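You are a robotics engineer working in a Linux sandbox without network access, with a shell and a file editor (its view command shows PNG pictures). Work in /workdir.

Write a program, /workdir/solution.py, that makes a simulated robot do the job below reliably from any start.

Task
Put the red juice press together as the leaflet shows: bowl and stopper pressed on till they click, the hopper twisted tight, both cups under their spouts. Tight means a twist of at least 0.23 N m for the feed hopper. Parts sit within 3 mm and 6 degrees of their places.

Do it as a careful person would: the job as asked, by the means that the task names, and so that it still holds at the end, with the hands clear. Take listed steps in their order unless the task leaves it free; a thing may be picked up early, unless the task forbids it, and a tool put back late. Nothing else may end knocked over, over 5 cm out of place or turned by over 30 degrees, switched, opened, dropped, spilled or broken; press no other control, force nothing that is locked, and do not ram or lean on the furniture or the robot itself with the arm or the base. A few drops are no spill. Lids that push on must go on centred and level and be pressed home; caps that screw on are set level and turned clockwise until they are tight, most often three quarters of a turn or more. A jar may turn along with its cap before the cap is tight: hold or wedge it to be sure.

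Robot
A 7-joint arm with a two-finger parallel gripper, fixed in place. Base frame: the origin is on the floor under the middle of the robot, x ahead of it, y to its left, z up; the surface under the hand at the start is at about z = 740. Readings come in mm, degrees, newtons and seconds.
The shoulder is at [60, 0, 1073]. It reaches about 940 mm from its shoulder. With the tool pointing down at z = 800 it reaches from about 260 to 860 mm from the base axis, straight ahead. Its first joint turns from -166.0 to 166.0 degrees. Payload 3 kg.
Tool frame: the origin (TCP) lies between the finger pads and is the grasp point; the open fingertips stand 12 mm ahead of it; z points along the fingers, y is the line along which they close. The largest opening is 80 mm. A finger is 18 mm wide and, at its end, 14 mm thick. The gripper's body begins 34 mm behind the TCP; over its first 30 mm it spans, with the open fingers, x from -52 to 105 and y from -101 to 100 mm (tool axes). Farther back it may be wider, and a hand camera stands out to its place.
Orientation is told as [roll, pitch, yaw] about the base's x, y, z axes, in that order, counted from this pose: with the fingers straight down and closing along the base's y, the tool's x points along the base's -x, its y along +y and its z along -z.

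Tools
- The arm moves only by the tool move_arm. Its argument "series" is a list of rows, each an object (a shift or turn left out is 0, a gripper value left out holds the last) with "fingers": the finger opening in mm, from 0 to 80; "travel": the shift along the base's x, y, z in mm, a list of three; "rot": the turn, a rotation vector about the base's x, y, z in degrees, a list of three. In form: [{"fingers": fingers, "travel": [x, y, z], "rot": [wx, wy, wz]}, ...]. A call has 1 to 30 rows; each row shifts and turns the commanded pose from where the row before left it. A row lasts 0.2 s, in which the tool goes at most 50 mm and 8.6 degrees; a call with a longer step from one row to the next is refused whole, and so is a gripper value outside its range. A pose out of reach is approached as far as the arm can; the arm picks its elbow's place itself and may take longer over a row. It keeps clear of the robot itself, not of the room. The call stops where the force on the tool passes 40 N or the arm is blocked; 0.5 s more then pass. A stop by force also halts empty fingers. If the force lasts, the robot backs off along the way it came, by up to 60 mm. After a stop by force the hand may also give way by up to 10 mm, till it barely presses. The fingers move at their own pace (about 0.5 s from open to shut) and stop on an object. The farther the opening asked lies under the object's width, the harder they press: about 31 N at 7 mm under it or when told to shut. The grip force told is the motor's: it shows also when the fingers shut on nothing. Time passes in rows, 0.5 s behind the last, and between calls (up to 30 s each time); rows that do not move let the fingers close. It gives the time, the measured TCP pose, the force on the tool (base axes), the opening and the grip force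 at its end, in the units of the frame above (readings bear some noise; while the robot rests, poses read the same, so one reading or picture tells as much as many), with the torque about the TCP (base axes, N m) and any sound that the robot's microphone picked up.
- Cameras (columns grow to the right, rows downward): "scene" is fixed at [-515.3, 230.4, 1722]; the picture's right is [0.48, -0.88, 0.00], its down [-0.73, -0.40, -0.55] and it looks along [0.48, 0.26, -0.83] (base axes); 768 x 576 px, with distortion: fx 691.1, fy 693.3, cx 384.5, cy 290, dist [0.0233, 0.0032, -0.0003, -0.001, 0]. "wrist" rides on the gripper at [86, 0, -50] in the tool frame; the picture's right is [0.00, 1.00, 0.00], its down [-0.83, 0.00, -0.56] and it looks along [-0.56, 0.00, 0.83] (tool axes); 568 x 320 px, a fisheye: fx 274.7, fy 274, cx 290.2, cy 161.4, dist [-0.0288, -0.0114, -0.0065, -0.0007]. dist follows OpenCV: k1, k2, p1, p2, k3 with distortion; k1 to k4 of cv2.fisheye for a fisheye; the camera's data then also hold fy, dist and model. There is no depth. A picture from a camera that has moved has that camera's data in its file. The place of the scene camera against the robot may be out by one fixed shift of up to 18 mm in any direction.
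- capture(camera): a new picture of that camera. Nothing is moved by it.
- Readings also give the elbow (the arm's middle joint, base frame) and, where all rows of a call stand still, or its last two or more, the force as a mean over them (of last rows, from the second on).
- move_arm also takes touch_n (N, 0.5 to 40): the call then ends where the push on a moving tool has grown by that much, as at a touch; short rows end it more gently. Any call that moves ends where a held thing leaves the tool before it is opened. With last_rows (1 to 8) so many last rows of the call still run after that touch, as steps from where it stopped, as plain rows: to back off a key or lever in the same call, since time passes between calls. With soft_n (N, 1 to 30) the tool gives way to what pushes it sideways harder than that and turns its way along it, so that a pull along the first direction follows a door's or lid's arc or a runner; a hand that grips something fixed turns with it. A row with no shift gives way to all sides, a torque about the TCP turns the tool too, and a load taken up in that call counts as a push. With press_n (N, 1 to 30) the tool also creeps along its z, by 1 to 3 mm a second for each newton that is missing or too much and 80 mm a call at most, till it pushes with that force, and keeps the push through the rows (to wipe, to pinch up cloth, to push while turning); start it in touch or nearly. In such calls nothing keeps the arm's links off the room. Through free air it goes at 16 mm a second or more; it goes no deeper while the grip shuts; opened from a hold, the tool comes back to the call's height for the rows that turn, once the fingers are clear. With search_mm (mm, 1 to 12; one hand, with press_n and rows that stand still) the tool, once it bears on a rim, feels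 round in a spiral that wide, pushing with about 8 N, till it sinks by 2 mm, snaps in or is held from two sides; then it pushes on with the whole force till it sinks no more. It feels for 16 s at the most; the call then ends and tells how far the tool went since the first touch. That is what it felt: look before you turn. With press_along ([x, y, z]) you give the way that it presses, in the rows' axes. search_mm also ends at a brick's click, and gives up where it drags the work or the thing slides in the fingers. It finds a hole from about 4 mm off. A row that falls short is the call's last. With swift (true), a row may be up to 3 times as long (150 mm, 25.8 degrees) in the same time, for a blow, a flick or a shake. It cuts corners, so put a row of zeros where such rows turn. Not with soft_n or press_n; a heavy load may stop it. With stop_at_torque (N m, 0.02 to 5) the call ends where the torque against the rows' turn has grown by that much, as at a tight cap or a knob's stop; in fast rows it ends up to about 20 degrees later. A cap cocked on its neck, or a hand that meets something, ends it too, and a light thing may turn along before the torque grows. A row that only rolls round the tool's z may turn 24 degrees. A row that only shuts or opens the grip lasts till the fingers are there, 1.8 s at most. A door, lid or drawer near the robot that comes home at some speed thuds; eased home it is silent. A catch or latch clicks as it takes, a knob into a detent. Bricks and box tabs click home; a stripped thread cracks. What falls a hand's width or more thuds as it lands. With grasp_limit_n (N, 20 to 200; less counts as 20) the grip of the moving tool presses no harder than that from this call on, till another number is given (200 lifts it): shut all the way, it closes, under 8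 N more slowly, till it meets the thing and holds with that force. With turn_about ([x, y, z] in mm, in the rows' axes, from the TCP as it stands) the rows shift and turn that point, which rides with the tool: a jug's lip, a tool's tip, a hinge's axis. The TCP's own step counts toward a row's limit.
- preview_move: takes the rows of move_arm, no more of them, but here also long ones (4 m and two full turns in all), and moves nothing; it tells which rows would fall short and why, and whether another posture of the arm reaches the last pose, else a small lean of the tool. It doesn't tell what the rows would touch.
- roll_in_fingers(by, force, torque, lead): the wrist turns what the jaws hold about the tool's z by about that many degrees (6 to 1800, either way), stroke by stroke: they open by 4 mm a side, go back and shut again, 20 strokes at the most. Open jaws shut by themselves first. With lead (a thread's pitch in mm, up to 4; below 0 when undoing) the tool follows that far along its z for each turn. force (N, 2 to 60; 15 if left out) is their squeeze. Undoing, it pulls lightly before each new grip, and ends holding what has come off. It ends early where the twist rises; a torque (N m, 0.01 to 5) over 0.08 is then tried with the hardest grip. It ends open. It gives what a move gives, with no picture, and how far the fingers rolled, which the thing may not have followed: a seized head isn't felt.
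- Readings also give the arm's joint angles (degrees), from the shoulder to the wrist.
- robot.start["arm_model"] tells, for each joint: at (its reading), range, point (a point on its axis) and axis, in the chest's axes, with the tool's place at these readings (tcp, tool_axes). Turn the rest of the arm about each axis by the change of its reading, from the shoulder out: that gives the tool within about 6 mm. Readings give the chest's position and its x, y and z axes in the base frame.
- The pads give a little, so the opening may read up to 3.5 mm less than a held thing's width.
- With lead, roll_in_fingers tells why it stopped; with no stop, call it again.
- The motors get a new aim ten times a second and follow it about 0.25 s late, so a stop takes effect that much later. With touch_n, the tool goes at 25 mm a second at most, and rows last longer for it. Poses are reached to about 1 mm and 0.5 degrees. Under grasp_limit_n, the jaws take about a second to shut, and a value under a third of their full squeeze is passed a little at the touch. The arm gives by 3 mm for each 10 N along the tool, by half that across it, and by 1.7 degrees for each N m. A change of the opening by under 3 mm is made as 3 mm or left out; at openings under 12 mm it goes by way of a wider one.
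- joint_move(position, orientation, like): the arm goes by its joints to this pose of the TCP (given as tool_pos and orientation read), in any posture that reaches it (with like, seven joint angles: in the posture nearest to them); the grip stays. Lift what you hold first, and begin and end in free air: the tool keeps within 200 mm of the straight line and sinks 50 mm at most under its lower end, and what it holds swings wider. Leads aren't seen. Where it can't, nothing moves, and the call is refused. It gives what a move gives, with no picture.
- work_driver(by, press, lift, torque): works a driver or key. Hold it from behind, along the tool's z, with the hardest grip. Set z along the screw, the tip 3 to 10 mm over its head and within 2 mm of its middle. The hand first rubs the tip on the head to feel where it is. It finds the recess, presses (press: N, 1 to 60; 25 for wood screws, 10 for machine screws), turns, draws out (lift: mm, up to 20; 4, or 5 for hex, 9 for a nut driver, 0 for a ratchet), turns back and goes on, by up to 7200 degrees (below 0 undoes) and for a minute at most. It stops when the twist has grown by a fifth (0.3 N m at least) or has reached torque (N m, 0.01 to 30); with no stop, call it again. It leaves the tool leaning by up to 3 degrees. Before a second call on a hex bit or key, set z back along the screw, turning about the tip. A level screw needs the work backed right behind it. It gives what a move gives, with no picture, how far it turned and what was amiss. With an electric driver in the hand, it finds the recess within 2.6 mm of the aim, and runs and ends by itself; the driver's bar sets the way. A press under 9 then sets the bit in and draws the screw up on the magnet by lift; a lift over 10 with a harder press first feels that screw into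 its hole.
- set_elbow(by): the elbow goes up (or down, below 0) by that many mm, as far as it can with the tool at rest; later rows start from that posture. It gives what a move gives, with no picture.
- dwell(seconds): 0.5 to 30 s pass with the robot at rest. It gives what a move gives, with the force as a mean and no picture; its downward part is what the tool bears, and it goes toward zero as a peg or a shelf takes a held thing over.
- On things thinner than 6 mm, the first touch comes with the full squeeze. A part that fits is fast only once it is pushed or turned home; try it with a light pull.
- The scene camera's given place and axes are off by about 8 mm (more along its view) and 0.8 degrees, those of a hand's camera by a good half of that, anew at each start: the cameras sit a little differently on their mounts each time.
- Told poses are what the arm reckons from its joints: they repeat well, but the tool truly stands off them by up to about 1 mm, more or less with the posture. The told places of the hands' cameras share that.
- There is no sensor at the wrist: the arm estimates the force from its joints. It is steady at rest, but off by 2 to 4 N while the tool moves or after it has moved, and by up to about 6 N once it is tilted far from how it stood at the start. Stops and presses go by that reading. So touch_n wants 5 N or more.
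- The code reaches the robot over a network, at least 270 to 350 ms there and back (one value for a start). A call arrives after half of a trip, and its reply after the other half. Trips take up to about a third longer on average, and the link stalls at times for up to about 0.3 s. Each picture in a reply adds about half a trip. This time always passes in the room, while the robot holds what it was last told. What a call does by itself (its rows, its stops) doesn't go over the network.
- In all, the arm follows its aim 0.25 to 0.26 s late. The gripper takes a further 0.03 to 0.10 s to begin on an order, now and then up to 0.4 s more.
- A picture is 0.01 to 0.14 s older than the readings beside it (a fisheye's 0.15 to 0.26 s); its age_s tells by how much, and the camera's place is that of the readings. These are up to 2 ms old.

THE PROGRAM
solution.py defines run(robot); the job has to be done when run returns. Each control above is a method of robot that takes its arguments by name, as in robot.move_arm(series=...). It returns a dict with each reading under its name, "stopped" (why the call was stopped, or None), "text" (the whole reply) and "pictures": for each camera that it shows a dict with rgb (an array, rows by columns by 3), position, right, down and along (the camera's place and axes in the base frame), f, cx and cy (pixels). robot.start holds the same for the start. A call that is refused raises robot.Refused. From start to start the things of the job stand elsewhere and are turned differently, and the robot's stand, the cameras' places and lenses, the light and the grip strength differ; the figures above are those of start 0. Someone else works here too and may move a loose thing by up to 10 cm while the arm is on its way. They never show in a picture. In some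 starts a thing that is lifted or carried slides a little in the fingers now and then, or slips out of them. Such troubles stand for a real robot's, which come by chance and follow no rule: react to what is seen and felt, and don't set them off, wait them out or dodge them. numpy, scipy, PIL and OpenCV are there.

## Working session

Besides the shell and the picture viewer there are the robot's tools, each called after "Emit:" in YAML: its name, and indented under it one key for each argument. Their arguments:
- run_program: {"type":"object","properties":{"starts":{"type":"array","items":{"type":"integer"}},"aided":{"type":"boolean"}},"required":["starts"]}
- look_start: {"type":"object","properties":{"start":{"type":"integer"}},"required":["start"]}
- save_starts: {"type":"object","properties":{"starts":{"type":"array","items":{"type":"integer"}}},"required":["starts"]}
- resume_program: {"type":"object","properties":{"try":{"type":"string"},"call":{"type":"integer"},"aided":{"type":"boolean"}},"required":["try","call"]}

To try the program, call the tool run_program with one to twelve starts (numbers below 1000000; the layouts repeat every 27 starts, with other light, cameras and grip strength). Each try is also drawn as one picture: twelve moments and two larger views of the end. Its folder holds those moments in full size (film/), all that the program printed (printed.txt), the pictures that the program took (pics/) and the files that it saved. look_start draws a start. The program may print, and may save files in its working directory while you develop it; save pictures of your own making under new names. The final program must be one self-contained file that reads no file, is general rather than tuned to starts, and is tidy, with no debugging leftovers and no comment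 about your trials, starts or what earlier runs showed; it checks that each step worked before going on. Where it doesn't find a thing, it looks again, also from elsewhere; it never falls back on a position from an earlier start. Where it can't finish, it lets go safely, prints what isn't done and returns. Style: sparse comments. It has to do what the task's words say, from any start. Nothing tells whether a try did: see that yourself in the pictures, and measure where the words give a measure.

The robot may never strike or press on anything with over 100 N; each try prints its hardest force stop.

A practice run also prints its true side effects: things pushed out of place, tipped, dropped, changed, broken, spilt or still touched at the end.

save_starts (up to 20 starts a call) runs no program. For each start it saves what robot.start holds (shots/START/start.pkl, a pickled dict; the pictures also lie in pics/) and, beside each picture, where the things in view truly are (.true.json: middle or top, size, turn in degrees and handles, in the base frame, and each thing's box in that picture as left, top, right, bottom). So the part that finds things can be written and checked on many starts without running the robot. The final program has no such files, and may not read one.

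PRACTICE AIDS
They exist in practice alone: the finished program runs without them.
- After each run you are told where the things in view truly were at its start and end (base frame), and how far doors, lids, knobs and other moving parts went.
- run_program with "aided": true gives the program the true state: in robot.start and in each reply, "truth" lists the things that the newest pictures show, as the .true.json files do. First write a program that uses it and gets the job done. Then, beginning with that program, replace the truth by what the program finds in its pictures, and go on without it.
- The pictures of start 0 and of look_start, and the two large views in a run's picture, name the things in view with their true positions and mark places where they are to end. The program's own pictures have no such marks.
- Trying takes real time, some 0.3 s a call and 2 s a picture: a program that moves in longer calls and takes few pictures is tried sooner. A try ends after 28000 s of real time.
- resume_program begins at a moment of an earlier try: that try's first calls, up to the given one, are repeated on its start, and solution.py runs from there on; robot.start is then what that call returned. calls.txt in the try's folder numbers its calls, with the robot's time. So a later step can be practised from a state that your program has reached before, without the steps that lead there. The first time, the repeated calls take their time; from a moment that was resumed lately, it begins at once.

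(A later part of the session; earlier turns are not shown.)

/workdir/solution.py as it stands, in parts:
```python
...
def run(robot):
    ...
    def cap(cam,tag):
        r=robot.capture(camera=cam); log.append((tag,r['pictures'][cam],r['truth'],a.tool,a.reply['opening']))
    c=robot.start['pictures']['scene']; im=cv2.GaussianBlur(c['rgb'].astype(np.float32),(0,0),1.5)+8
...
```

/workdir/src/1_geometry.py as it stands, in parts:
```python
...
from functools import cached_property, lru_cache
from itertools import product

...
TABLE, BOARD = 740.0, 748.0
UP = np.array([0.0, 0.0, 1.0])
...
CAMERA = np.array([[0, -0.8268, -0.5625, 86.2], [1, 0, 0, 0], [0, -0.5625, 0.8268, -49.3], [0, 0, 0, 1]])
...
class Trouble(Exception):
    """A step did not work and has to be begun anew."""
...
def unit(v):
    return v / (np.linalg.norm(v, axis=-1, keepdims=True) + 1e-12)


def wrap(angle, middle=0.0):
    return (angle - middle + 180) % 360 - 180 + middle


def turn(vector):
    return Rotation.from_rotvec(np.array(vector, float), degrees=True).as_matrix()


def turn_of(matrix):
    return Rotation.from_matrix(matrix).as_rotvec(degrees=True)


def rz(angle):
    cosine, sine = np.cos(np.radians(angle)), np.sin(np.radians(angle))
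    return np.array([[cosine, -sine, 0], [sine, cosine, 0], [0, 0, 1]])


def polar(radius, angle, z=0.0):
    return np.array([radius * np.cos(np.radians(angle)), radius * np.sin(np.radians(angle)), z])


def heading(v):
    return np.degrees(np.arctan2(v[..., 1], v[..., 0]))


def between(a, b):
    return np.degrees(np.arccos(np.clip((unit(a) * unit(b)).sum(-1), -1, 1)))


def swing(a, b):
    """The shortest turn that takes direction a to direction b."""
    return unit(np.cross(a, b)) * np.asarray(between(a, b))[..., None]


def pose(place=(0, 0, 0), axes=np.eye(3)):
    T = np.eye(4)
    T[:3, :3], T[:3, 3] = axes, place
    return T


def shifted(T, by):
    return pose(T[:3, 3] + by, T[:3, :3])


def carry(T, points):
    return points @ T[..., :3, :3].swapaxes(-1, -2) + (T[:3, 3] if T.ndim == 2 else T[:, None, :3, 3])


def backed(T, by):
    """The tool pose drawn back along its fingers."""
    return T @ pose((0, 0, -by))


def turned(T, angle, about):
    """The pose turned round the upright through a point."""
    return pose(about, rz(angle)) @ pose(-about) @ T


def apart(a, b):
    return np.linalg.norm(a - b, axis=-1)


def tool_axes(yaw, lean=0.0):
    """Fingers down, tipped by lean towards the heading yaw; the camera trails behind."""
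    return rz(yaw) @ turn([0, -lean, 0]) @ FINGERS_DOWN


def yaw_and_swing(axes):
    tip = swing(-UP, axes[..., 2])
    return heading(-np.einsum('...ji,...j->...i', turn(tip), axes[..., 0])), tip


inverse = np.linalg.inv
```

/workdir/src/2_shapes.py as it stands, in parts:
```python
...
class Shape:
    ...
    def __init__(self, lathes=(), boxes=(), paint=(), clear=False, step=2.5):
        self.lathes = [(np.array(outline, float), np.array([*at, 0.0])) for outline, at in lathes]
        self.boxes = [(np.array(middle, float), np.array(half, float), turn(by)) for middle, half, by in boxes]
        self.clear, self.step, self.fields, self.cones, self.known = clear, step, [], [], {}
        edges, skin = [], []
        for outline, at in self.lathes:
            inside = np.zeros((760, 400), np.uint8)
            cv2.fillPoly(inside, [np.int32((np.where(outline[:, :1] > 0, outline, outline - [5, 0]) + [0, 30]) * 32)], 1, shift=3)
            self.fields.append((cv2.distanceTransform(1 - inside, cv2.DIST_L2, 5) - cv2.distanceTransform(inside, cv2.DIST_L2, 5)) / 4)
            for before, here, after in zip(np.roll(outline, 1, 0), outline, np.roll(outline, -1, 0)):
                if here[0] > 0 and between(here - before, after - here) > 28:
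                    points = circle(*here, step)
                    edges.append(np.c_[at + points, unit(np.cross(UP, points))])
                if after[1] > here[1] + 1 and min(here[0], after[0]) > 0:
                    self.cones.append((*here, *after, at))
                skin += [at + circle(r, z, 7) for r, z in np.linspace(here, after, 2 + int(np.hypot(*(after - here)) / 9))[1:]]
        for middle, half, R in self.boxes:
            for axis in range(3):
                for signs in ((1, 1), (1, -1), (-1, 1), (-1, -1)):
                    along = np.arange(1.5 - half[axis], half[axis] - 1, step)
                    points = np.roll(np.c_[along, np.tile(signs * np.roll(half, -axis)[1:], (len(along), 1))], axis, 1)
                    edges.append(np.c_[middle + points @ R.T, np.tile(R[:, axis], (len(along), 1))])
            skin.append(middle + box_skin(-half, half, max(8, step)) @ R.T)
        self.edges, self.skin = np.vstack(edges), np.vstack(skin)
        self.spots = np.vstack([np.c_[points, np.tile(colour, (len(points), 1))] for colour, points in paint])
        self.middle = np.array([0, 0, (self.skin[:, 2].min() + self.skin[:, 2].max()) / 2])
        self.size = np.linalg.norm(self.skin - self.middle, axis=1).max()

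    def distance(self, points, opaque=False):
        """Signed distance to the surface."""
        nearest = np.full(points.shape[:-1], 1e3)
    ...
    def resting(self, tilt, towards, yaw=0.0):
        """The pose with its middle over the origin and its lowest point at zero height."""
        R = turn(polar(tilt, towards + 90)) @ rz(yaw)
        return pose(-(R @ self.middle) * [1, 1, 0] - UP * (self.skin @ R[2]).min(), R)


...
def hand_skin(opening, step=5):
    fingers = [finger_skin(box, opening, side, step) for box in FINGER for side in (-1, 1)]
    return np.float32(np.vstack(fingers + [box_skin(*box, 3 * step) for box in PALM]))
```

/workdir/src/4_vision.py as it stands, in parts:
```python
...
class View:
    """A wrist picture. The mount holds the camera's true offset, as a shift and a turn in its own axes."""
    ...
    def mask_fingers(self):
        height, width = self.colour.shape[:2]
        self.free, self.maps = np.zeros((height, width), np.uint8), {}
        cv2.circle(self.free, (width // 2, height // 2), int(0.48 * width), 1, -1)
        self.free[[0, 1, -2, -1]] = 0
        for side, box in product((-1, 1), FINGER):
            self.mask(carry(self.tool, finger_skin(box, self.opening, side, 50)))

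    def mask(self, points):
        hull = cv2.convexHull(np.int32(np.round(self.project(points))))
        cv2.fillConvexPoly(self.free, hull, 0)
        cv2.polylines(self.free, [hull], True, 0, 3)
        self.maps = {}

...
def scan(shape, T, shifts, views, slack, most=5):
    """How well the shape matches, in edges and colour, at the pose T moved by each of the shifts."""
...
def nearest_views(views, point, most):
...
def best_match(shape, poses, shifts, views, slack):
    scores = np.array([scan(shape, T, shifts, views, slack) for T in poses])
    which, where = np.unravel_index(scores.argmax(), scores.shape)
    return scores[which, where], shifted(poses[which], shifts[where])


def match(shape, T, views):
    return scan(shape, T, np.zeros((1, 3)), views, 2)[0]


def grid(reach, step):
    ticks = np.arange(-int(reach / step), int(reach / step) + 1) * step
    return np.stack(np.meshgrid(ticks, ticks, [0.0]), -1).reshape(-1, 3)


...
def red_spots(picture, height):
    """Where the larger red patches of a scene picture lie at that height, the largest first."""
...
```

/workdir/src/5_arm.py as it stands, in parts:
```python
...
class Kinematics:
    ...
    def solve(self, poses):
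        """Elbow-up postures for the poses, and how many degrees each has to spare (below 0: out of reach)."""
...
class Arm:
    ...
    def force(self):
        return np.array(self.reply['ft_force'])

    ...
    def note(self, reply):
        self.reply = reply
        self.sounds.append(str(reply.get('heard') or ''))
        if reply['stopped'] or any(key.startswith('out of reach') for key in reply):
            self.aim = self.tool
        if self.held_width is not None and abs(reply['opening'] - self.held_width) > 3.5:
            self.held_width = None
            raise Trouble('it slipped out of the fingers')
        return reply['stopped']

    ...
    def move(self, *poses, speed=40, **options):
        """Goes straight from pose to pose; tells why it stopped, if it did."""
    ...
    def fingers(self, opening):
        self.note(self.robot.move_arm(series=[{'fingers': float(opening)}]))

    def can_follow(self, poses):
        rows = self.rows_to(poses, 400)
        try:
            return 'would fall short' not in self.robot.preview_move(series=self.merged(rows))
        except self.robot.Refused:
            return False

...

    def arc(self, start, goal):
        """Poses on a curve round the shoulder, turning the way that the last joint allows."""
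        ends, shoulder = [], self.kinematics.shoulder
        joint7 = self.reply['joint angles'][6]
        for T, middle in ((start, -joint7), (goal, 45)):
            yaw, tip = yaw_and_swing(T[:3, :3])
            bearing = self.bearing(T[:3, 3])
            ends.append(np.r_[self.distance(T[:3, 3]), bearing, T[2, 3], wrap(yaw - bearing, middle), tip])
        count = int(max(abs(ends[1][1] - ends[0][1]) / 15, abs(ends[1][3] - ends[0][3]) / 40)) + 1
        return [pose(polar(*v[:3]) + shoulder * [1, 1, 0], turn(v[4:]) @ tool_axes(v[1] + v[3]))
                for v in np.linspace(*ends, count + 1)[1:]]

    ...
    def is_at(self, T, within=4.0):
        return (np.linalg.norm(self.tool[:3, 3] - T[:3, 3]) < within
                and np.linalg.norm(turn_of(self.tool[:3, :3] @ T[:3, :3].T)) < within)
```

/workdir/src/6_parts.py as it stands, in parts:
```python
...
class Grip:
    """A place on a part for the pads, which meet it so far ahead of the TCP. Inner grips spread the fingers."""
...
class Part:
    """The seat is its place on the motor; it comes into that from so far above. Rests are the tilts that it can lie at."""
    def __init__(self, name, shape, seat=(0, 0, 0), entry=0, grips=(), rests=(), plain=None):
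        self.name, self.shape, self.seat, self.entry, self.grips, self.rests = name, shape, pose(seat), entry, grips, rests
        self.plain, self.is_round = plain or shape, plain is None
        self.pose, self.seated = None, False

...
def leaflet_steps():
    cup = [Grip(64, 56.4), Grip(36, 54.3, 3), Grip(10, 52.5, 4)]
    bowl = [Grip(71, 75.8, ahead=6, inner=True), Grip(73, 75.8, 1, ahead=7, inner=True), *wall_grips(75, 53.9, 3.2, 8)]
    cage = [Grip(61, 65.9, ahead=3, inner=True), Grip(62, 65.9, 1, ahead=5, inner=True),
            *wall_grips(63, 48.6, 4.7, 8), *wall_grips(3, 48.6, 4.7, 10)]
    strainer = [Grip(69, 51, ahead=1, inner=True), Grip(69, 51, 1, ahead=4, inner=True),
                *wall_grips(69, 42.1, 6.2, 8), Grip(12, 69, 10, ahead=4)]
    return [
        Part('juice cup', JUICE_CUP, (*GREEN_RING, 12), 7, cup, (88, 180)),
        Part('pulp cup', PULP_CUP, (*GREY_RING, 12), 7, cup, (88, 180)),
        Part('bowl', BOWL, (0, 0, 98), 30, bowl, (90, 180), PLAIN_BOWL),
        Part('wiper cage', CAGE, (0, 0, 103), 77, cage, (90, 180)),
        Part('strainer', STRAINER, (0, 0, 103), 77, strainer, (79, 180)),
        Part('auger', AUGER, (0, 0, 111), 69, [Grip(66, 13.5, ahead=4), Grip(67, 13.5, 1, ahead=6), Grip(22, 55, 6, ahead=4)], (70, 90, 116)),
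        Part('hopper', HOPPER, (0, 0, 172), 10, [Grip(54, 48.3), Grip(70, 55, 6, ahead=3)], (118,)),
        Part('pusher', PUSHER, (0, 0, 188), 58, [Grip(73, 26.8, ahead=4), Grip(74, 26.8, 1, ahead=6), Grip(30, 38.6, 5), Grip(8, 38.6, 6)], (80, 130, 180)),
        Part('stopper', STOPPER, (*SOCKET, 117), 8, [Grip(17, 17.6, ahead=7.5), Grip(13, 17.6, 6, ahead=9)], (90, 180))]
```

```bash
cd /workdir; python - <<'E'
s=open('src/6_parts.py').read()
s=s.replace("cage = [Grip(61, 65.9, ahead=3, inner=True), Grip(62, 65.9, 1, ahead=5, inner=True),\n            *wall","cage = [Grip(62, 65.9, ahead=5, inner=True), *wall")
s=s.replace("Grip(69, 51, ahead=1, inner=True), Grip(69, 51, 1, ahead=4, inner=True),\n                *wall","Grip(69, 51, ahead=2, inner=True), *wall")
open('src/6_parts.py','w').write(s)
s=open('src/5_arm.py').read()
s=s.replace("""        if self.held_width is not None and abs(reply['opening'] - self.held_width) > 3.5:
""","""        if self.held_width is not None and ('left the tool' in str(reply['stopped']) or abs(reply['opening'] - self.held_width) > 4):
""")
s=s.replace("""    def can_follow(self, poses):""","""    def heard(self, sound, since):
        return any(sound in entry for entry in self.sounds[since:])

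    def can_follow(self, poses):""")
open('src/5_arm.py','w').write(s)
E
cat > src/7_bench.py <<'E'


# ---------------------------------------------------------------- what stands where

class Bench:
    def __init__(self, kinematics):
        self.kinematics, self.area = kinematics, None
        self.motor, self.leaflet, self.parts = Part('motor', MOTOR), Part('leaflet', LEAFLET), leaflet_steps()

    def things(self, but=None):
        return [thing for thing in (self.motor, self.leaflet, *self.parts) if thing.pose is not None and thing is not but]

    def seat(self, part):
        return self.motor.pose @ part.seat

    def shift_motor(self, T):
        for part in self.parts:
            if part.seated:
                part.pose = T @ inverse(self.motor.pose) @ part.pose
        self.motor.pose = T

    def fence(self, points):
        """The hand keeps over the area between the shoulder and these points, as walls may stand beyond it."""
        self.area = ConvexHull(np.vstack([points, self.kinematics.shoulder])[:, :2]).equations

    def outside(self, points):
        return (points[..., :2] @ self.area[:, :2].T + self.area[:, 2]).max(-1)

    def clearance(self, points, but=None, most=40):
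        """For each set of points, how near it comes to any thing."""
        nearest = np.full(points.shape[:-1], most, np.float32)
        low, high = points.min(-2), points.max(-2)
        for thing in self.things(but):
            middle, size = thing.middle, thing.shape.size + most
            for i in np.flatnonzero(apart(np.clip(middle, low, high), middle) < size):
                near = apart(points[i], middle) < size
                distance = thing.shape.distance(carry(inverse(thing.pose), points[i, near]))
                nearest[i, near] = np.minimum(nearest[i, near], distance)
        return nearest.min(-1)

    def judge(self, tools, body, but=None, floor=BOARD, room=2.5, rise=0):
        """The cost of each tool pose; infinite if it is out of reach, also when raised, or the body has no room."""
        cost, lean = np.full(len(tools), np.inf), between(tools[:, :3, 2], -UP)
        good = np.flatnonzero((lean < 52) & (tools[:, 2, 3] + (tools[:, 2, :3] @ body.T).min(1) > floor + 1))
        if len(good):
            raised = tools[good] + np.outer([0, 0, rise, 0], [0, 0, 0, 1])
            spare = self.kinematics.solve(np.vstack([tools[good], raised]))[1].reshape(2, -1).min(0)
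            good, spare = good[spare > 0], spare[spare > 0]
        if len(good):
            points = carry(np.float32(tools[good]), body)
            clear = self.clearance(points, but, room + 14)
            cost[good] = np.where(clear > room, (lean[good] / 15) ** 2 + (room + 14 - clear) / 4 + np.maximum(12 - spare, 0) / 4
                                  + np.maximum(self.outside(points[:, ::7]).max(1) - 60, 0) / 12, np.inf)
        return cost

    def viewpoints(self, point, count, distance, body, subject=None, aside=0.0):
        """Tool poses from which the camera sees the point from different sides."""
        bearing, tools, costs = heading(point - self.kinematics.shoulder), [], []
        for yaw, lean, further in product(range(-90, 200, 30), (-14, 0, 14), (0, 60, 140)):
            R = tool_axes(bearing + yaw, lean)
            sight = R @ unit(CAMERA[:3, 2] + [0, aside, 0])
            tools.append(pose(point - (distance + further) * sight - R @ CAMERA[:3, 3], R))
            costs.append(further / 35)
        tools = np.array(tools)
        sights = carry(tools, CAMERA[None, :3, 3])[:, 0] - point
        costs = costs + self.judge(tools, body, floor=850, room=25) + np.where(self.outside(carry(tools, body[::7])).max(1) > 90, np.inf, 0)
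        if subject:
            costs += 5 * (self.clearance(point + sights[:, None] * np.linspace(0.1, 1, 40)[:, None], subject) < 4)
        chosen = []
        while len(chosen) < count and np.isfinite(costs).any():
            chosen.append(costs.argmin())
            costs += 8 * np.exp(-(between(sights, sights[chosen[-1]]) / 35) ** 2)
            costs[chosen[-1]] = np.inf
        return [tools[i] for i in sorted(chosen)]

    def detect(self, part, views, centre, reach, any_way_up=True, ruled_out=()):
        """The best match for the part within reach of the centre, as a score and a pose."""
        shape, shifts = part.plain, grid(80, 8)
        stances = [(0, 0)] + [(tilt, h) for tilt in part.rests * any_way_up for h in range(0, 360, 20 if tilt < 180 else 360)]
        tiles = grid(reach + 70, 160) + [*centre[:2], 745]
        tiles = tiles[apart(tiles[:, :2], self.kinematics.shoulder[:2]) < 1020]
        if not len(tiles):
            return 0.0, None
        places = (tiles[:, None] + shifts).reshape(-1, 3)
        scores = np.array([np.concatenate([scan(shape, shifted(shape.resting(*stance), tile), shifts, views, 3) for tile in tiles])
                           for stance in stances])
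        scores[:, apart(places[:, :2], centre[:2]) > reach] = 0
        for place in ruled_out:
            scores[:, apart(places[:, :2], place[:2]) < 30] = 0
        best, least = (0.0, None), max(0.55 * scores.max(), 0.04)
        for _ in range(6):
            which, where = np.unravel_index(scores.argmax(), scores.shape)
            if scores[which, where] < least:
                break
            alike = [stances[which][0] == tilt and abs(wrap(h - stances[which][1])) < 50 for tilt, h in stances]
            scores[np.ix_(alike, apart(places, places[where]) < 30)] = 0
            T = self.settle(part, views, places[where], *stances[which])
            if self.has_room(part, T):
                best = max(best, (match(part.shape, T, views), T), key=lambda found: found[0])
        return best

    def has_room(self, part, T):
        points = carry(T, np.vstack([part.plain.middle, part.plain.skin[::5]]))
        for thing in self.things(part):
            if thing is not self.leaflet and apart(points[0, :2], thing.middle[:2]) < 0.55 * thing.shape.size:
                return False
        behind = self.leaflet.pose is not None and (np.abs(carry(inverse(self.leaflet.pose), points[0])[:2] - [0, 80]) < [220, 170]).all()
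        return not behind

    def settle(self, part, views, place, tilt, towards):
        """The exact pose of a part that lies about so."""
        shape = part.plain
        if tilt % 180:
            stances = [(tilt + more, towards + by, z) for more, by, z in product((-7, 0, 7), (-10, 0, 10), (TABLE, BOARD))]
        else:
            stances = [(tilt, 0, TABLE), (tilt, 0, BOARD)]
            stances += [(tilt + more, h, TABLE) for more in (8, 17) if more > shape.least_tilt for h in range(0, 360, 45)]
        _, T = best_match(shape, [shifted(shape.resting(t, h), [*place[:2], z]) for t, h, z in stances], grid(12, 3), views, 2)
        if not part.is_round:
            _, T = best_match(part.shape, [T @ pose(axes=rz(yaw)) for yaw in range(0, 360, 10)], grid(3, 3), views, 2)
        return self.refine(part, T, nearest_views(views, place, 6))

    @staticmethod
    def refine(part, T, views, reaches=(6, 3)):
        """Fits a loose part; one that is nearly level is taken to stand flat on the table or a board."""
        shape, twist = part.shape, 0 if part.is_round else 5
        T, _ = fit(shape, T, views, [3, 3, 3, 4, 4, twist], reaches, frame=T[:3, :3])
        up = UP * np.sign(T[2, 2])
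        if between(T[:3, 2], up) < shape.least_tilt:
            axes, middle = turn(swing(T[:3, 2], up)) @ T[:3, :3], carry(T, shape.middle)
            level = TABLE if middle[2] - shape.middle[2] < (TABLE + BOARD) / 2 - 1 else BOARD
            if abs(middle[2] - shape.middle[2] - level) < 6:
                middle[2] = level + shape.middle[2]
            T, _ = fit(shape, pose(middle - axes @ shape.middle, axes), views, [3, 3, 0.3, 0, 0, twist], (3, 3))
        return T

    def plan(self, part, goals, rise, steepest=180, banned=()):
        """A grip, the tool's pose on the part and one of the goals, such that it can be taken and put there."""
        holds = [(grip, lean, yaw) for grip, lean in part.holds if abs(lean) <= steepest for yaw in range(0, 360, 15)]
        grasps = np.array([pose(axes=rz(yaw)) @ grip.grasp(lean) for grip, lean, yaw in holds])
        costs = np.array([grip.cost + (min(abs(lean), 45) / 20) ** 2 for grip, lean, _ in holds])
        tools = part.pose @ grasps
        for tool in banned:
            costs += 6 * (np.linalg.norm(turn_of(tools[:, :3, :3] @ tool[:3, :3].T), axis=1) < 25)
        for grip in part.grips:
            these = np.array([hold[0] is grip for hold in holds])
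            costs[these] += self.judge(tools[these], hand_skin(grip.loose), part, carry(part.pose, part.shape.skin)[:, 2].min(), rise=120)
        order = [i for i in np.argsort(costs) if np.isfinite(costs[i])]
        if part.is_round:
            order = list({holds[i][:2]: i for i in reversed(order)}.values())
            order.sort(key=costs.__getitem__)
        best, batch = (np.inf, None), max(1, 240 // len(goals))
        for first in range(0, len(order), batch):
            some = order[first:first + batch]
            if costs[some[0]] + 1 > best[0]:
                break
            for grip in {holds[i][0] for i in some}:
                pairs = [(i, goal, extra) for i in some if holds[i][0] is grip for goal, extra in goals]
                totals = self.judge_places(part, grip, np.array([goal @ grasps[i] for i, goal, _ in pairs]), rise)
                totals += [costs[i] + extra for i, _, extra in pairs]
                i, goal, _ = pairs[totals.argmin()]
                best = min(best, (totals.min(), (grip, grasps[i], goal)), key=lambda entry: entry[0])
        return best[1]

    def judge_places(self, part, grip, tools, rise):
        tools = tools + np.outer([0, 0, 7 if part.shape is CAGE else 1, 0], [0, 0, 0, 1])
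        return self.judge(tools, hand_skin(grip.loose), part, TABLE, rise=rise)

    def seat_goals(self, part):
        return [(self.seat(part) @ pose(axes=rz(yaw)), 0.0) for yaw in range(0, 360, 15 if part.is_round else 360)]

    def rest_goals(self, part, tilt):
        """Free places on the table for the part at that tilt."""
        places = grid(700, 35) + [*self.motor.pose[:2, 3], BOARD + 20]
        radius = apart(places[:, :2], self.kinematics.shoulder[:2])
        loose = np.array([p.home for p in self.parts if p.home is not None])
        edges = ConvexHull(np.vstack([loose, self.motor.middle])[:, :2]).equations
        good = ((places[:, :2] @ edges[:, :2].T + edges[:, 2]).max(1) < -45) & (radius > 400) & (radius < 740)
        places, radius = places[good], radius[good]
        room = self.clearance(places[:, None], part, 160) - part.shape.size
        costs = np.where(room > 10, np.maximum(90 - room, 0) / 20 + np.abs(radius - 600) / 100
                         + apart(places[:, None, :2], loose[:, :2]).min(1) / 40, np.inf)
        goals = []
        while len(goals) < 4 * 12 and np.isfinite(costs).any():
            i = costs.argmin()
            for h in range(0, 360, 30):
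                T = pose(axes=rz(h)) @ part.shape.resting(tilt, 0)
                goals.append((shifted(T, [*places[i, :2], BOARD]), costs[i]))
            costs[apart(places, places[i]) < 80] = np.inf
        return goals
E
cat > src/8_job.py <<'E'


# ---------------------------------------------------------------- the job

class Job:
    def __init__(self, robot):
        self.robot, self.arm, self.mount = robot, Arm(robot), np.zeros(6)
        self.bench = Bench(self.arm.kinematics)
        self.held, self.grip, self.in_hand = None, None, None

    # ------------------------------------------------------------ moving

    def body(self):
        """The hand and what it holds, as points in tool axes."""
        hand = hand_skin(round(self.arm.reply['opening']))
        return np.vstack([hand, np.float32(carry(self.in_hand, self.held.shape.skin))]) if self.held else hand

    def routes(self, goal):
        """Ways over everything, the lowest first: straight up, then round the shoulder to above the goal."""
        start, body, rises = self.arm.aim, self.body(), (0, 25, 55, 90, 130, 180, 240, 310)

        def is_clear(poses):
            points = carry(np.float32(poses), body)
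            return points[..., 2].min() > 850 and self.bench.clearance(points, self.held, 25).min() > 20

        ups, downs = ([shifted(T, UP * rise) for rise in rises if is_clear([shifted(T, UP * rise)])] for T in (start, goal))
        for up, down in sorted(product(ups, downs), key=lambda ends: ends[0][2, 3] + ends[1][2, 3]):
            if is_clear(self.arm.arc(up, down, 4)):
                yield [up, *self.arm.arc(up, down)]

    def travel(self, goal, beyond=()):
        """Goes to a pose in free air, in a posture from which the poses beyond are in reach."""
        arm = self.arm
        way = next((way for way in islice(self.routes(goal), 3) if arm.can_follow([*way, goal, *beyond])), None)
        if way is None:
            self.change_posture(goal)
            way = next((way for way in islice(self.routes(goal), 3) if arm.can_follow([*way, goal, *beyond])), None)
        if way is None:
            raise Trouble('the arm finds no way there')
        if apart(way[0][:3, 3], arm.aim[:3, 3]) > 1 and arm.move(way[0]) or arm.move(*way[1:]):
            raise Trouble('the arm was stopped on its way')
        if way[-1][2, 3] - goal[2, 3] > 1 and arm.move(goal, speed=10, touch_n=8):
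            raise Trouble('something is in the way')
        if not arm.is_at(goal):
            raise Trouble('the arm fell short')

    def change_posture(self, goal):
        arm = self.arm

        def high(T):
            place = arm.kinematics.shoulder + polar(np.clip(arm.distance(T[:3, 3]), 430, 600), arm.bearing(T[:3, 3]))
            return pose([*place[:2], 1130], T[:3, :3])

        arm.move(shifted(arm.aim, UP * np.clip(1090 - arm.aim[2, 3], 0, 300)))
        arm.move(high(arm.aim))
        if not arm.change_posture(high(goal), arm.kinematics.solve(high(goal)[None])[0][0]):
            arm.change_posture(high(goal))

    # ------------------------------------------------------------ looking

    def picture(self):
        picture = self.robot.capture(camera='wrist')['pictures']['wrist']
        return View(picture, self.mount, self.arm.tool, self.arm.reply['opening'])

    def look_at(self, point, count, distance, subject=None):
        tools = self.bench.viewpoints(point, count, distance, self.body(), subject, 0.6 if self.held else 0.0)
        views = []
        for tool in tools if self.arm.reply['joint angles'][6] > -45 else tools[::-1]:
            way = next(self.routes(tool), None)
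            if way is None or not self.arm.can_follow([*way, tool]):
                continue
            self.travel(tool)
            views.append(self.picture())
            if self.held:
                views[-1].mask(carry(views[-1].tool @ self.in_hand, self.held.shape.skin))
        if len(views) < min(2, len(tools)):
            for tool in tools[:2]:
                self.travel(tool)
                views.append(self.picture())
        return views

    def search_motor(self, views, near, reach):
        poses = [pose([*near[:2], TABLE], rz(yaw)) for yaw in range(0, 360, 10)]
        _, T = best_match(MOTOR, poses, grid(reach, 8), views, 4)
        return fit(MOTOR, T, views, [10, 10, 2, 0, 0, 6], (16, 8))

    def find_motor(self):
        arm, bench = self.arm, self.bench
        for swerve in (0, 35, -70, 35):
            if swerve:
                self.travel(turned(arm.aim, swerve, arm.kinematics.shoulder))
            for spot in red_spots(self.robot.capture(camera='scene')['pictures']['scene'], 795)[:2]:
                bearing = arm.bearing(spot)
                bench.fence([spot + polar(260, bearing + side) for side in (-100, 100)])
                views = self.look_at(spot, 3, 330)
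                T, quality = self.search_motor(views, spot, 130)
                debug('motor', T, quality, match(MOTOR, T, views))
                if quality > 0.3:
                    bench.motor.pose = T
                    return views
        raise Trouble('the motor was not found')

    def find_leaflet(self, views):
        place = self.bench.motor.pose[:3, 3]
        bearing = self.arm.bearing(place)
        poses = [pose(tile + place + polar(250, bearing), rz(bearing + yaw)) for tile in grid(400, 180) for yaw in range(-150, -29, 6)]
        score, T = best_match(LEAFLET, poses, grid(90, 12), views, 5)
        debug('leaflet', T, score)
        if score > 0.06:
            self.bench.leaflet.pose = fit(LEAFLET, T, views, [15, 15, 1, 0, 0, 5], (16, 8))[0]

    def sweep(self):
        """Pictures of the table to either side of the motor."""
        place = self.bench.motor.pose[:3, 3]
        bearing = self.arm.bearing(place)
        return [view for side in (-98, 98) for view in self.look_at(place + polar(300, bearing + side, 40), 3, 360)]

    def survey(self):
        """Finds everything, and how the camera sits on its mount."""
        bench = self.bench
        views = self.find_motor()
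        place = bench.motor.pose[:3, 3]
        bearing = self.arm.bearing(place)
        bench.fence([place + polar(radius, bearing + side) for radius, side in ((300, -100), (170, -30), (170, 30), (300, 100))])
        views += self.sweep()
        self.find_leaflet(views)
        views += self.look_at(place + UP * 55, 5, 240)
        bench.motor.pose, quality = fit(MOTOR, bench.motor.pose, views, [8, 8, 1.2, 0, 0, 4, 4, 4, 5, 0.6, 0.6, 0.6], (12, 8, 5, 3, 3))
        debug('calibrated', bench.motor.pose, quality, self.mount)
        for view in views:
            view.mask_fingers()
        for part in sorted(bench.parts, key=lambda part: part.shape in (PULP_CUP, PUSHER, CAGE)):
            score, T = bench.detect(part, views, place, 720, False)
            if score > 0.1:
                part.pose, part.home = T, carry(T, part.shape.middle)
            debug('survey', part, T, score)
        homes = [part.home for part in bench.parts if part.home is not None]
        bench.fence(homes + [place + polar(110, angle) for angle in range(0, 360, 45)])

    def locate(self, part):
        """Finds a loose part exactly; gives the pictures that show it."""
        bench, ruled_out = self.bench, []
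        for _ in range(6):
            if part.pose is None:
                self.search(part, ruled_out)
            expected = part.middle
            views = self.look_at(expected, 3, 150 if part.shape is STOPPER else 210, part)
            score, T = bench.detect(part, views, expected, 135)
            debug('locate', part, T, score)
            part.pose = T if score > 0.15 else None
            if part.pose is None:
                ruled_out.append(expected)
                part.lost_at = None if len(ruled_out) > 1 else expected
            elif apart(part.middle, expected) < 30:
                self.check_neighbours(part, views)
                return views
        raise Trouble('it was not found')

    def search(self, part, ruled_out):
        bench = self.bench
        for centre, reach in [(part.lost_at, 260)] * (part.lost_at is not None) + [(bench.motor.middle, 760)]:
            if reach < 300:
                views = self.look_at(np.r_[centre[:2], 770], 4, 330)
            else:
                views = self.sweep() + self.look_at(centre, 4, 330)
            score, part.pose = bench.detect(part, views, centre, reach, ruled_out=ruled_out)
            debug('search', part, part.pose, score)
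            if score > 0.1:
                return
        part.pose = None
        raise Trouble('it was not found')

    def check_neighbours(self, part, views):
        for other in self.bench.parts:
            if other is part or other.seated or other.pose is None or apart(other.middle, part.middle) > 300:
                continue
            score = match(other.shape, other.pose, views)
            if score < 0.15:
                better, T = self.bench.detect(other, views, other.middle, 125, False)
                if better > max(0.15, 1.5 * score):
                    other.pose = T
                    debug('neighbour', other, T, better, score)

    def check_motor(self, count=3):
        """Looks at the press and follows it if it has moved."""
        bench = self.bench
        for _ in range(3):
            views = self.look_at(bench.motor.pose[:3, 3] + UP * 80, count, 250)
            T, quality = fit(MOTOR, bench.motor.pose, views, [2, 2, 0.3, 0, 0, 1], (6, 3, 3))
            debug('check motor', T, quality)
            if quality > 0.4:
                bench.shift_motor(T)
                return views
            T, quality = self.search_motor(views, bench.motor.pose[:3, 3], 130)
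            if quality > 0.3:
                bench.shift_motor(T)
        raise Trouble('the motor is not where it was')

    def inspect(self):
        """Measures how the part sits in the fingers."""
        view, part = self.picture(), self.held
        tool = view.tool
        T, quality = fit(part.shape, tool @ self.in_hand, [view], [4, 0.5, 4, 1, 6, 2], (24, 10, 4, 3), tool[:3, 3], tool[:3, :3])
        debug('inspect', part, T, quality, inverse(tool) @ T @ inverse(self.in_hand))
        if quality > 0.25:
            self.in_hand = inverse(tool) @ T

    # ------------------------------------------------------------ handling

    def pick(self, part, grip, grasp, views):
        arm = self.arm
        arm.fingers(grip.loose)
        self.travel(backed(part.pose @ grasp, 45), [part.pose @ grasp])
        view = self.picture()
        T, quality = fit(part.shape, part.pose, [view], [3, 3, 0.5, 0, 0, 0], (8, 3))
        debug('before grasp', part, T, quality, match(part.shape, T, [view]), T[:3, 3] - part.pose[:3, 3])
        if quality < 0.25 or apart(T[:3, 3], part.pose[:3, 3]) > 4:
            raise Trouble('it has moved')
        part.pose = self.bench.refine(part, part.pose, views + [view], (3,))
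        debug('grasp', part, part.pose)
        tool = part.pose @ grasp
        blocked = arm.move(backed(tool, 35), tool, speed=5, touch_n=6) and not arm.is_at(tool, 2.5)
        if not blocked:
            arm.fingers(grip.tight)
        debug('gripped', arm.reply['opening'], arm.force)
        if blocked or abs(arm.reply['opening'] - grip.width) > 3.5:
            arm.fingers(grip.loose)
            arm.move(backed(arm.aim, 45), speed=15)
            raise Trouble('the grasp did not take')
        self.held, self.grip, self.in_hand, arm.held_width = part, grip, inverse(grasp), arm.reply['opening']
        self.inspect()
        if arm.move(shifted(arm.aim, UP * 25), speed=8):
            raise Trouble('it is caught')

    def let_go(self):
        arm, part = self.arm, self.held
        part.pose, self.held, arm.held_width = arm.tool @ self.in_hand, None, None
        arm.fingers(self.grip.loose)
        arm.aim = arm.aim if arm.is_at(arm.aim, 2) else arm.tool
        arm.move(backed(arm.aim, 45), speed=12)

    def height_over(self, goal):
        return (self.arm.tool @ self.in_hand)[2, 3] - goal[2, 3]

    def bring(self, goal, hover):
        """Holds the part that high over the goal, squared up by what the camera sees of it."""
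        above = shifted(goal, UP * hover)
        self.travel(shifted(above, UP * 15) @ inverse(self.in_hand), [goal @ inverse(self.in_hand)])
        self.inspect()
        tool = goal @ inverse(self.in_hand)
        if not np.isfinite(self.bench.judge_places(self.held, self.grip, shifted(tool, UP * 4)[None], 0)[0]):
            raise Trouble('it has slid too far in the fingers')
        self.arm.move(shifted(tool, UP * (hover + 15)), speed=10)

    def lower(self, goal):
        """Lowers the part till it touches; tells how high it is then over the goal."""
        self.arm.move(shifted(goal, -UP * 12) @ inverse(self.in_hand), speed=3, touch_n=6)
        debug('lowered', self.height_over(goal), self.arm.force, self.arm.reply['stopped'])
        return self.height_over(goal)

    def set_down(self, goal):
        self.bring(goal, 15)
        self.lower(goal)
        self.let_go()

    def ease_off(self):
        """Takes the push off after the arm has pressed by itself."""
        arm = self.arm
        arm.move(shifted(arm.aim, UP * max(arm.force[2] - 3, 0.5) / 2.6), speed=5)
        arm.aim = arm.tool

    def feel_in(self):
        self.arm.note(self.robot.move_arm(series=[{}] * 3, press_n=10, press_along=[0, 0, -1], search_mm=4))
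        debug('searched', self.arm.reply['text'])
        self.ease_off()

    def press(self, force):
        """Pushes down from a touch, up to that force or till it clicks."""
        arm = self.arm
        since, start, idle = len(arm.sounds), arm.aim, arm.force[2]
        for _ in range(8):
            missing = force - (arm.force[2] - idle)
            if missing < 2 or arm.heard('snap', since) or arm.move(shifted(arm.aim, -UP * min(missing / 2.6, 4)), speed=2):
                break
            debug('press', arm.tool[2, 3], arm.force, arm.sounds[-1])
        arm.move(pose([*start[:2, 3], arm.tool[2, 3]], start[:3, :3]), speed=5)

    def twist(self, angle, axis, force, torque):
        """Turns the tool round an upright axis while it presses down; tells whether the torque stopped it."""
        arm = self.arm
        count = int(abs(angle) / 4) + 1
        poses = [turned(arm.aim, angle * (i + 1) / count, axis) for i in range(count)]
        stopped = arm.move(*poses, press_n=force, press_along=[0, 0, -1], stop_at_torque=torque)
        debug('twisted', arm.tool, arm.force, arm.reply['torque'], stopped, arm.sounds[-1])
        return 'torque' in str(stopped)

    def insert(self, part, goal):
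        """Brings the part in the hand to its seat and lets go of it."""
        arm, bench = self.arm, self.bench
        offset = inverse(bench.motor.pose) @ goal
        allowed = {CAGE: 9, AUGER: 18, HOPPER: 7, STOPPER: 3.5}.get(part.shape, 3.5)
        for _ in range(3):
            self.check_motor(2)
            goal = bench.motor.pose @ offset
            self.bring(goal, part.entry)
            since = len(arm.sounds)
            if self.lower(goal) > allowed:
                self.feel_in()
                self.lower(goal)
            if self.height_over(goal) <= allowed:
                break
            arm.move(shifted(goal, UP * (part.entry + 15)) @ inverse(self.in_hand), speed=8)
        else:
            raise Trouble('it does not go in')
        if part.shape is AUGER:
            sense = 1 if arm.reply['joint angles'][6] > -45 else -1
            for _ in range(4):
                if self.height_over(goal) > 3:
                    self.twist(24 * sense, goal[:3, 3], 8, 0.3)
            self.ease_off()
        if part.shape in (BOWL, STOPPER):
            self.press(30)
            if not arm.heard('snap', since):
                print(f'{part.name}: no click heard')
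        debug('inserted', part, arm.tool @ self.in_hand, self.height_over(goal))
        self.let_go()
        part.pose = goal

    def tighten(self, hopper):
        arm, grip = self.arm, hopper.grips[0]
        for _ in range(4):
            axis = self.bench.seat(hopper)[:3, 3]
            tool = pose(hopper.pose[:3, 3] + UP * grip.height, tool_axes(arm.bearing(axis) + 140))
            arm.fingers(80)
            self.travel(backed(tool, 50), [tool, turned(tool, -110, axis), turned(tool, -220, axis)])
            if arm.move(tool, speed=5, touch_n=6):
                raise Trouble('the fingers do not go round the hopper')
            arm.fingers(0)
            debug('gripped', arm.reply['opening'], arm.force, arm.reply['torque'])
            tight = any(self.twist(-110, axis, 8, 0.4) for _ in range(2))
            self.ease_off()
            arm.fingers(80)
            arm.aim = arm.tool
            arm.move(backed(arm.aim, 50), speed=12)
            if tight:
                return
        raise Trouble('it does not get tight')

    def verify(self, part):
        views = self.check_motor()
        seat = self.bench.seat(part)
        T, quality = fit(part.shape, seat, views, [3, 3, 3, 3, 3, 0 if part.is_round else 3], (8, 3))
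        debug('verify', part, T, quality, T[:3, 3] - seat[:3, 3], between(T[:3, 2], UP), match(part.shape, T, views))
        part.pose, part.seated = seat, True

    def fit_part(self, part, banned):
        """One try at a step; a part that cannot go straight to its seat is put down in a better way first."""
        bench = self.bench
        views = self.locate(part)
        plan = bench.plan(part, bench.seat_goals(part), part.entry + 40, 35, banned)
        direct = plan is not None
        tilt = between(part.pose[:3, 2], UP)
        for rest in [0] + [rest for rest in part.rests if rest < tilt - 30]:
            plan = plan or bench.plan(part, bench.rest_goals(part, rest), 60, banned=banned)
        if plan is None:
            raise Trouble('the hand cannot take it where it is')
        grip, grasp, goal = plan
        debug('plan', direct, grip.height, grip.radius, between(grasp[:3, 2], -UP), part.pose @ grasp, goal @ grasp)
        banned.append(part.pose @ grasp)
        self.pick(part, grip, grasp, views)
        banned.pop()
        if not direct:
            return self.set_down(goal)
        self.insert(part, goal)
        if part.shape is HOPPER:
            self.tighten(part)
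        self.verify(part)

    def recover(self):
        """Leaves the hand empty and in free air."""
        arm, part = self.arm, self.held
        if part and arm.held_width is None:
            part.pose, part.lost_at, self.held = None, (arm.tool @ self.in_hand)[:3, 3], None
            arm.fingers(self.grip.loose)
            self.robot.dwell(seconds=2)
        elif part:
            for tilt in (0, *part.rests):
                goals = [goal for goal, _ in self.bench.rest_goals(part, tilt)]
                costs = self.bench.judge_places(part, self.grip, np.array(goals) @ inverse(self.in_hand), 60)
                if np.isfinite(costs).any():
                    return self.set_down(goals[costs.argmin()])

    def assemble(self):
        self.survey()
        for part in self.bench.parts:
            banned = []
            for _ in range(10):
                try:
                    if self.held:
                        self.recover()
                    else:
                        self.fit_part(part, banned)
                except Trouble as trouble:
                    print(f'{part.name}: {trouble}')
                if part.seated:
                    break
            else:
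                return


def run(robot):
    job = Job(robot)
    try:
        job.assemble()
    except Trouble as trouble:
        print(trouble)
    left = [part.name for part in job.bench.parts if not part.seated]
    print('Not done: ' + ', '.join(left) if left else 'The juice press is assembled.')
E
python - <<'E'
s=open('/workdir/src/6_parts.py').read()
s=s.replace("self.pose, self.seated = None, False","self.pose, self.home, self.lost_at, self.seated = None, None, None, False")
open('/workdir/src/6_parts.py','w').write(s)
s=open('/workdir/src/2_shapes.py').read()
s=s.replace("""        self.size = np.linalg.norm(self.skin - self.middle, axis=1).max()
""","""        self.size = np.linalg.norm(self.skin - self.middle, axis=1).max()
        foot = np.hypot(*self.skin[self.skin[:, 2] < self.skin[:, 2].min() + 0.1, :2].T).max()
        self.least_tilt = 0.65 * np.degrees(np.arcsin((BOARD - TABLE) / (2 * foot)))
""")
open('/workdir/src/2_shapes.py','w').write(s)
s=open('/workdir/src/1_geometry.py').read()
s=s.replace("from itertools import product","from itertools import islice, product")
open('/workdir/src/1_geometry.py','w').write(s)
s=open('/workdir/src/5_arm.py').read()
s=s.replace("def arc(self, start, goal):","def arc(self, start, goal, fineness=1):")
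s=s.replace("""        count = int(max(abs(ends[1][1] - ends[0][1]) / 15, abs(ends[1][3] - ends[0][3]) / 40)) + 1
""","""        count = int(fineness * (np.abs(ends[1] - ends[0])[:4] / [120, 12, 120, 40]).max()) + 1
""")
open('/workdir/src/5_arm.py','w').write(s)
E
cat > dev/harness.py <<'E'


# ================= development harness (not part of the final program)
import pickle as _pk, time as _tm
_TN={'juice cup':'juice cup','pulp cup':'pulp cup','bowl':'juicing bowl','wiper cage':'wiper cage','strainer':'strainer basket','auger':'auger','hopper':'feed hopper','pusher':'pusher','stopper':'spout stopper','motor':'juicer motor'}
_S={'truth':{},'log':[],'job':None,'t0':_tm.process_time(),'n':0,'events':[]}
def _fmt(a,part):
    if isinstance(a,Part): return a.name
    if isinstance(a,np.ndarray) and a.shape==(4,4):
        s=f'<{a[:3,3].round(1)} {turn_of(a[:3,:3]).round(1) if a[2,2]>0 else np.r_[yaw_and_swing(a[:3,:3])[0],yaw_and_swing(a[:3,:3])[1][:2]].round(1)}'
        t=_S['truth'].get(_TN[part.name]) if part is not None and part.name in _TN else None
        if t and a[2,3]>500:
            off={'motor':[0,-27,64],'bowl':[0,-11,41]}.get(part.name,part.shape.middle)
            s+=f" err{(carry(a,np.array(off,float))-t['centre']).round(1)} tilt {between(a[:3,2],UP):.0f}/{t['tilt']}"+(f" yaw {wrap(heading(a[:3,0])-t['yaw']):.1f}" if part.name in('motor','bowl') else '')
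        return s+'>'
    if isinstance(a,np.ndarray): return str(a.round(2))
    if isinstance(a,(float,np.floating)): return f'{a:.2f}'
    return str(a)
def debug(*args):
    job=_S['job']; part=next((a for a in args if isinstance(a,Part)),job.bench.motor if args[0] in('motor','calibrated','check motor') else None)
    _S['events'].append((len(_S['log']),[a.name if isinstance(a,Part) else a.copy() if isinstance(a,np.ndarray) else a for a in args],None if job.in_hand is None else job.in_hand.copy()))
    print(f"  [{_S['n']} p{len(_S['log'])} {job.arm.reply['time']:.0f}s c{_tm.process_time()-_S['t0']:.0f}]",*[_fmt(a,part) for a in args])
class _Spy:
    def __init__(s,robot): s._r=robot; s.start=robot.start; s.Refused=robot.Refused
    def __getattr__(s,name):
        f=getattr(s._r,name)
        def call(**kw):
            _S['n']+=1; r=f(**kw)
            if isinstance(r,dict):
                for t in r.get('truth',[]) or []: _S['truth'][t['name']]=t
                if name=='capture':
                    a=_S['job'].arm; c=r['pictures'][kw['camera']]
                    _S['log'].append((kw['camera'],dict(c,rgb=cv2.imencode('.png',c['rgb'])[1]),r.get('truth',[]),a.tool,a.reply['opening']))
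                if r.get('heard'): print('    HEARD',r['heard'],_S['n'])
                if r.get('stopped') and 'as much as' not in r['stopped']: print('    STOP',r['stopped'][:90],_S['n'])
                if name=='joint_move': print('    joint_move',r['joint angles'])
                if name=='preview_move' and 'would fall short' in r: print('    short:',str(r['would fall short'])[:150])
            return r
        return call
_run,_init=run,Job.__init__
def _init2(self,robot): _init(self,robot); _S['job']=self
Job.__init__=_init2
def run(robot):
    np.set_printoptions(suppress=True,linewidth=200)
    try: _run(_Spy(robot))
    finally: _pk.dump((_S['log'],_S['events'],_S['job'].mount,{k:v for k,v in robot.start.items() if k!='pictures'}),open('log2.pkl','wb'))
E
cat > dev/build.sh <<'E'
cd /workdir; cat src/*.py dev/harness.py $1 > solution.py; python -m pyflakes solution.py 2>/dev/null; python -c "import ast;ast.parse(open('solution.py').read())"
E
sh dev/build.sh
```

```text
(no output)
```

Emit:
run_program:
  starts: [26]
  aided: true

```text
start 26: the program ran to its end; ended at 257 s after 197 calls; force stops 0; side effects: none; picture: runs/017_start26/film.png
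truly, at the start (base frame, mm): juicer motor middle [382.0, 461.0, 804.0], turned 37.0 degrees; juice cup middle [105.0, 568.0, 784.0], turned -151.0 degrees; pulp cup middle [434.0, 219.0, 784.0], turned 62.0 degrees; wiper cage middle [14.0, 709.0, 782.0], turned 6.0 degrees; strainer basket middle [635.0, 202.0, 785.0], turned -138.0 degrees; auger middle [524.0, 281.0, 784.0], turned 37.0 degrees; pusher middle [610.0, 386.0, 788.0], turned 128.0 degrees; juicing bowl middle [300.0, 709.0, 789.0], turned 34.0 degrees; feed hopper middle [742.0, 320.0, 785.0], turned 90.0 degrees; spout stopper middle [93.0, 795.0, 759.0], turned 105.0 degrees
truly, at the end (base frame, mm): juicer motor middle [382.0, 461.0, 804.0], turned 37.0 degrees; juice cup middle [175.0, 585.0, 775.0], turned 152.0 degrees; pulp cup middle [434.0, 219.0, 784.0], turned 62.0 degrees; wiper cage middle [14.0, 709.0, 782.0], turned 6.0 degrees; strainer basket middle [635.0, 202.0, 785.0], turned -138.0 degrees; auger middle [524.0, 281.0, 784.0], turned 37.0 degrees; pusher middle [610.0, 386.0, 788.0], turned 128.0 degrees; juicing bowl middle [300.0, 709.0, 789.0], turned 34.0 degrees; feed hopper middle [742.0, 320.0, 785.0], turned 90.0 degrees; spout stopper middle [93.0, 795.0, 759.0], turned 105.0 degrees; teal draining board middle [151.0, 674.0, 744.0], turned -47.0 degrees; juicer leaflet middle [493.0, 880.0, 873.0], turned -48.0 degrees
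r cage <[ 14.5 708.9 748. ] [0. 0. 0.] err[ 0.5 -0.1 -0. ] tilt 0/0> 0.26
  [57 p15 64s c14] survey pusher <[610.3 385.4 748.1] [ 0. -0.  0.] err[ 0.3 -0.6  0.1] tilt 0/0> 0.36
  [69 p18 89s c15] locate juice cup <[105.1 568.  748. ] [-0.  0. -0.] err[ 0.1 -0.  -0. ] tilt 0/0> 0.35
  [69 p18 89s c16] plan True 64 0.00 0.00 <[105.1 568.  812. ] [-15.  -0.   0.]> <[361.6 376.4 815.9] [112.3   0.   -0. ]>
  [75 p19 104s c16] before grasp juice cup <[104.7 568.3 748.4] [-0. -0. -0.] err[-0.3  0.3  0.4] tilt 0/0> 0.59 0.30 [-0.36  0.29  0.45]
  [75 p19 104s c16] grasp juice cup <[105.  568.1 748.1] [-0. -0. -0.] err[-0.   0.1  0.1] tilt 0/0>
  [77 p19 109s c16] gripped 56.80 [ 2.   1.2 -3.5]
  [78 p20 109s c16] inspect juice cup <[105.2 568.6 748.3] [-0.2 -0.4  0.1] err[-0.1  0.7  0.3] tilt 0/0> 0.50 <[ 1.9  0.1 -2. ] [-0.  -0.5 -0. ]>
    HEARD thud 83
    STOP stopped in row 4: the held thing left the tool; the commanded pose is now the measured one 83
juice cup: it slipped out of the fingers
  [101 p24 135s c18] search juice cup <[158.6 554.1 772.5] [-74.8  43.    0.1] err[ 1.5  0.3 -0.2] tilt 86/88> 0.33
  [113 p27 151s c19] locate juice cup <[157.1 554.6 773. ] [-75.   43.7  -0.3] err[0.3 0.6 0. ] tilt 87/88> 0.30
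juice cup: the hand cannot take it where it is
  [125 p30 167s c20] locate juice cup <[157.3 554.4 773. ] [-75.1  43.5  -0.1] err[0.4 0.4 0. ] tilt 87/88> 0.30
juice cup: the hand cannot take it where it is
  [137 p33 182s c21] locate juice cup <[157.6 554.3 773.4] [-75.2  43.5  -0.1] err[0.6 0.4 0.3] tilt 87/88> 0.31
juice cup: the hand cannot take it where it is
  [149 p36 196s c22] locate juice cup <[157.1 554.4 773.1] [-74.9  43.6  -0.3] err[0.3 0.4 0.2] tilt 87/88> 0.30
juice cup: the hand cannot take it where it is
  [161 p39 212s c23] locate juice cup <[156.8 554.5 773. ] [-75.1  43.9  -0.4] err[ 0.1  0.4 -0. ] tilt 87/88> 0.31
juice cup: the hand cannot take it where it is
  [173 p42 227s c24] locate juice cup <[157.3 554.4 772.7] [-74.9  43.7  -0.4] err[ 0.5  0.3 -0.2] tilt 87/88> 0.31
juice cup: the hand cannot take it where it is
  [185 p45 242s c25] locate juice cup <[157.4 554.3 773. ] [-75.   43.5  -0.2] err[0.5 0.4 0. ] tilt 87/88> 0.30
juice cup: the hand cannot take it where it is
  [197 p48 257s c26] locate juice cup <[157.4 554.2 772.8] [-75.   43.7  -0.3] err[ 0.6  0.2 -0.2] tilt 87/88> 0.31
juice cup: the hand cannot take it where it is
Not done: juice cup, pulp cup, bowl, wiper cage, strainer, auger, hopper, pusher, stopper
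```

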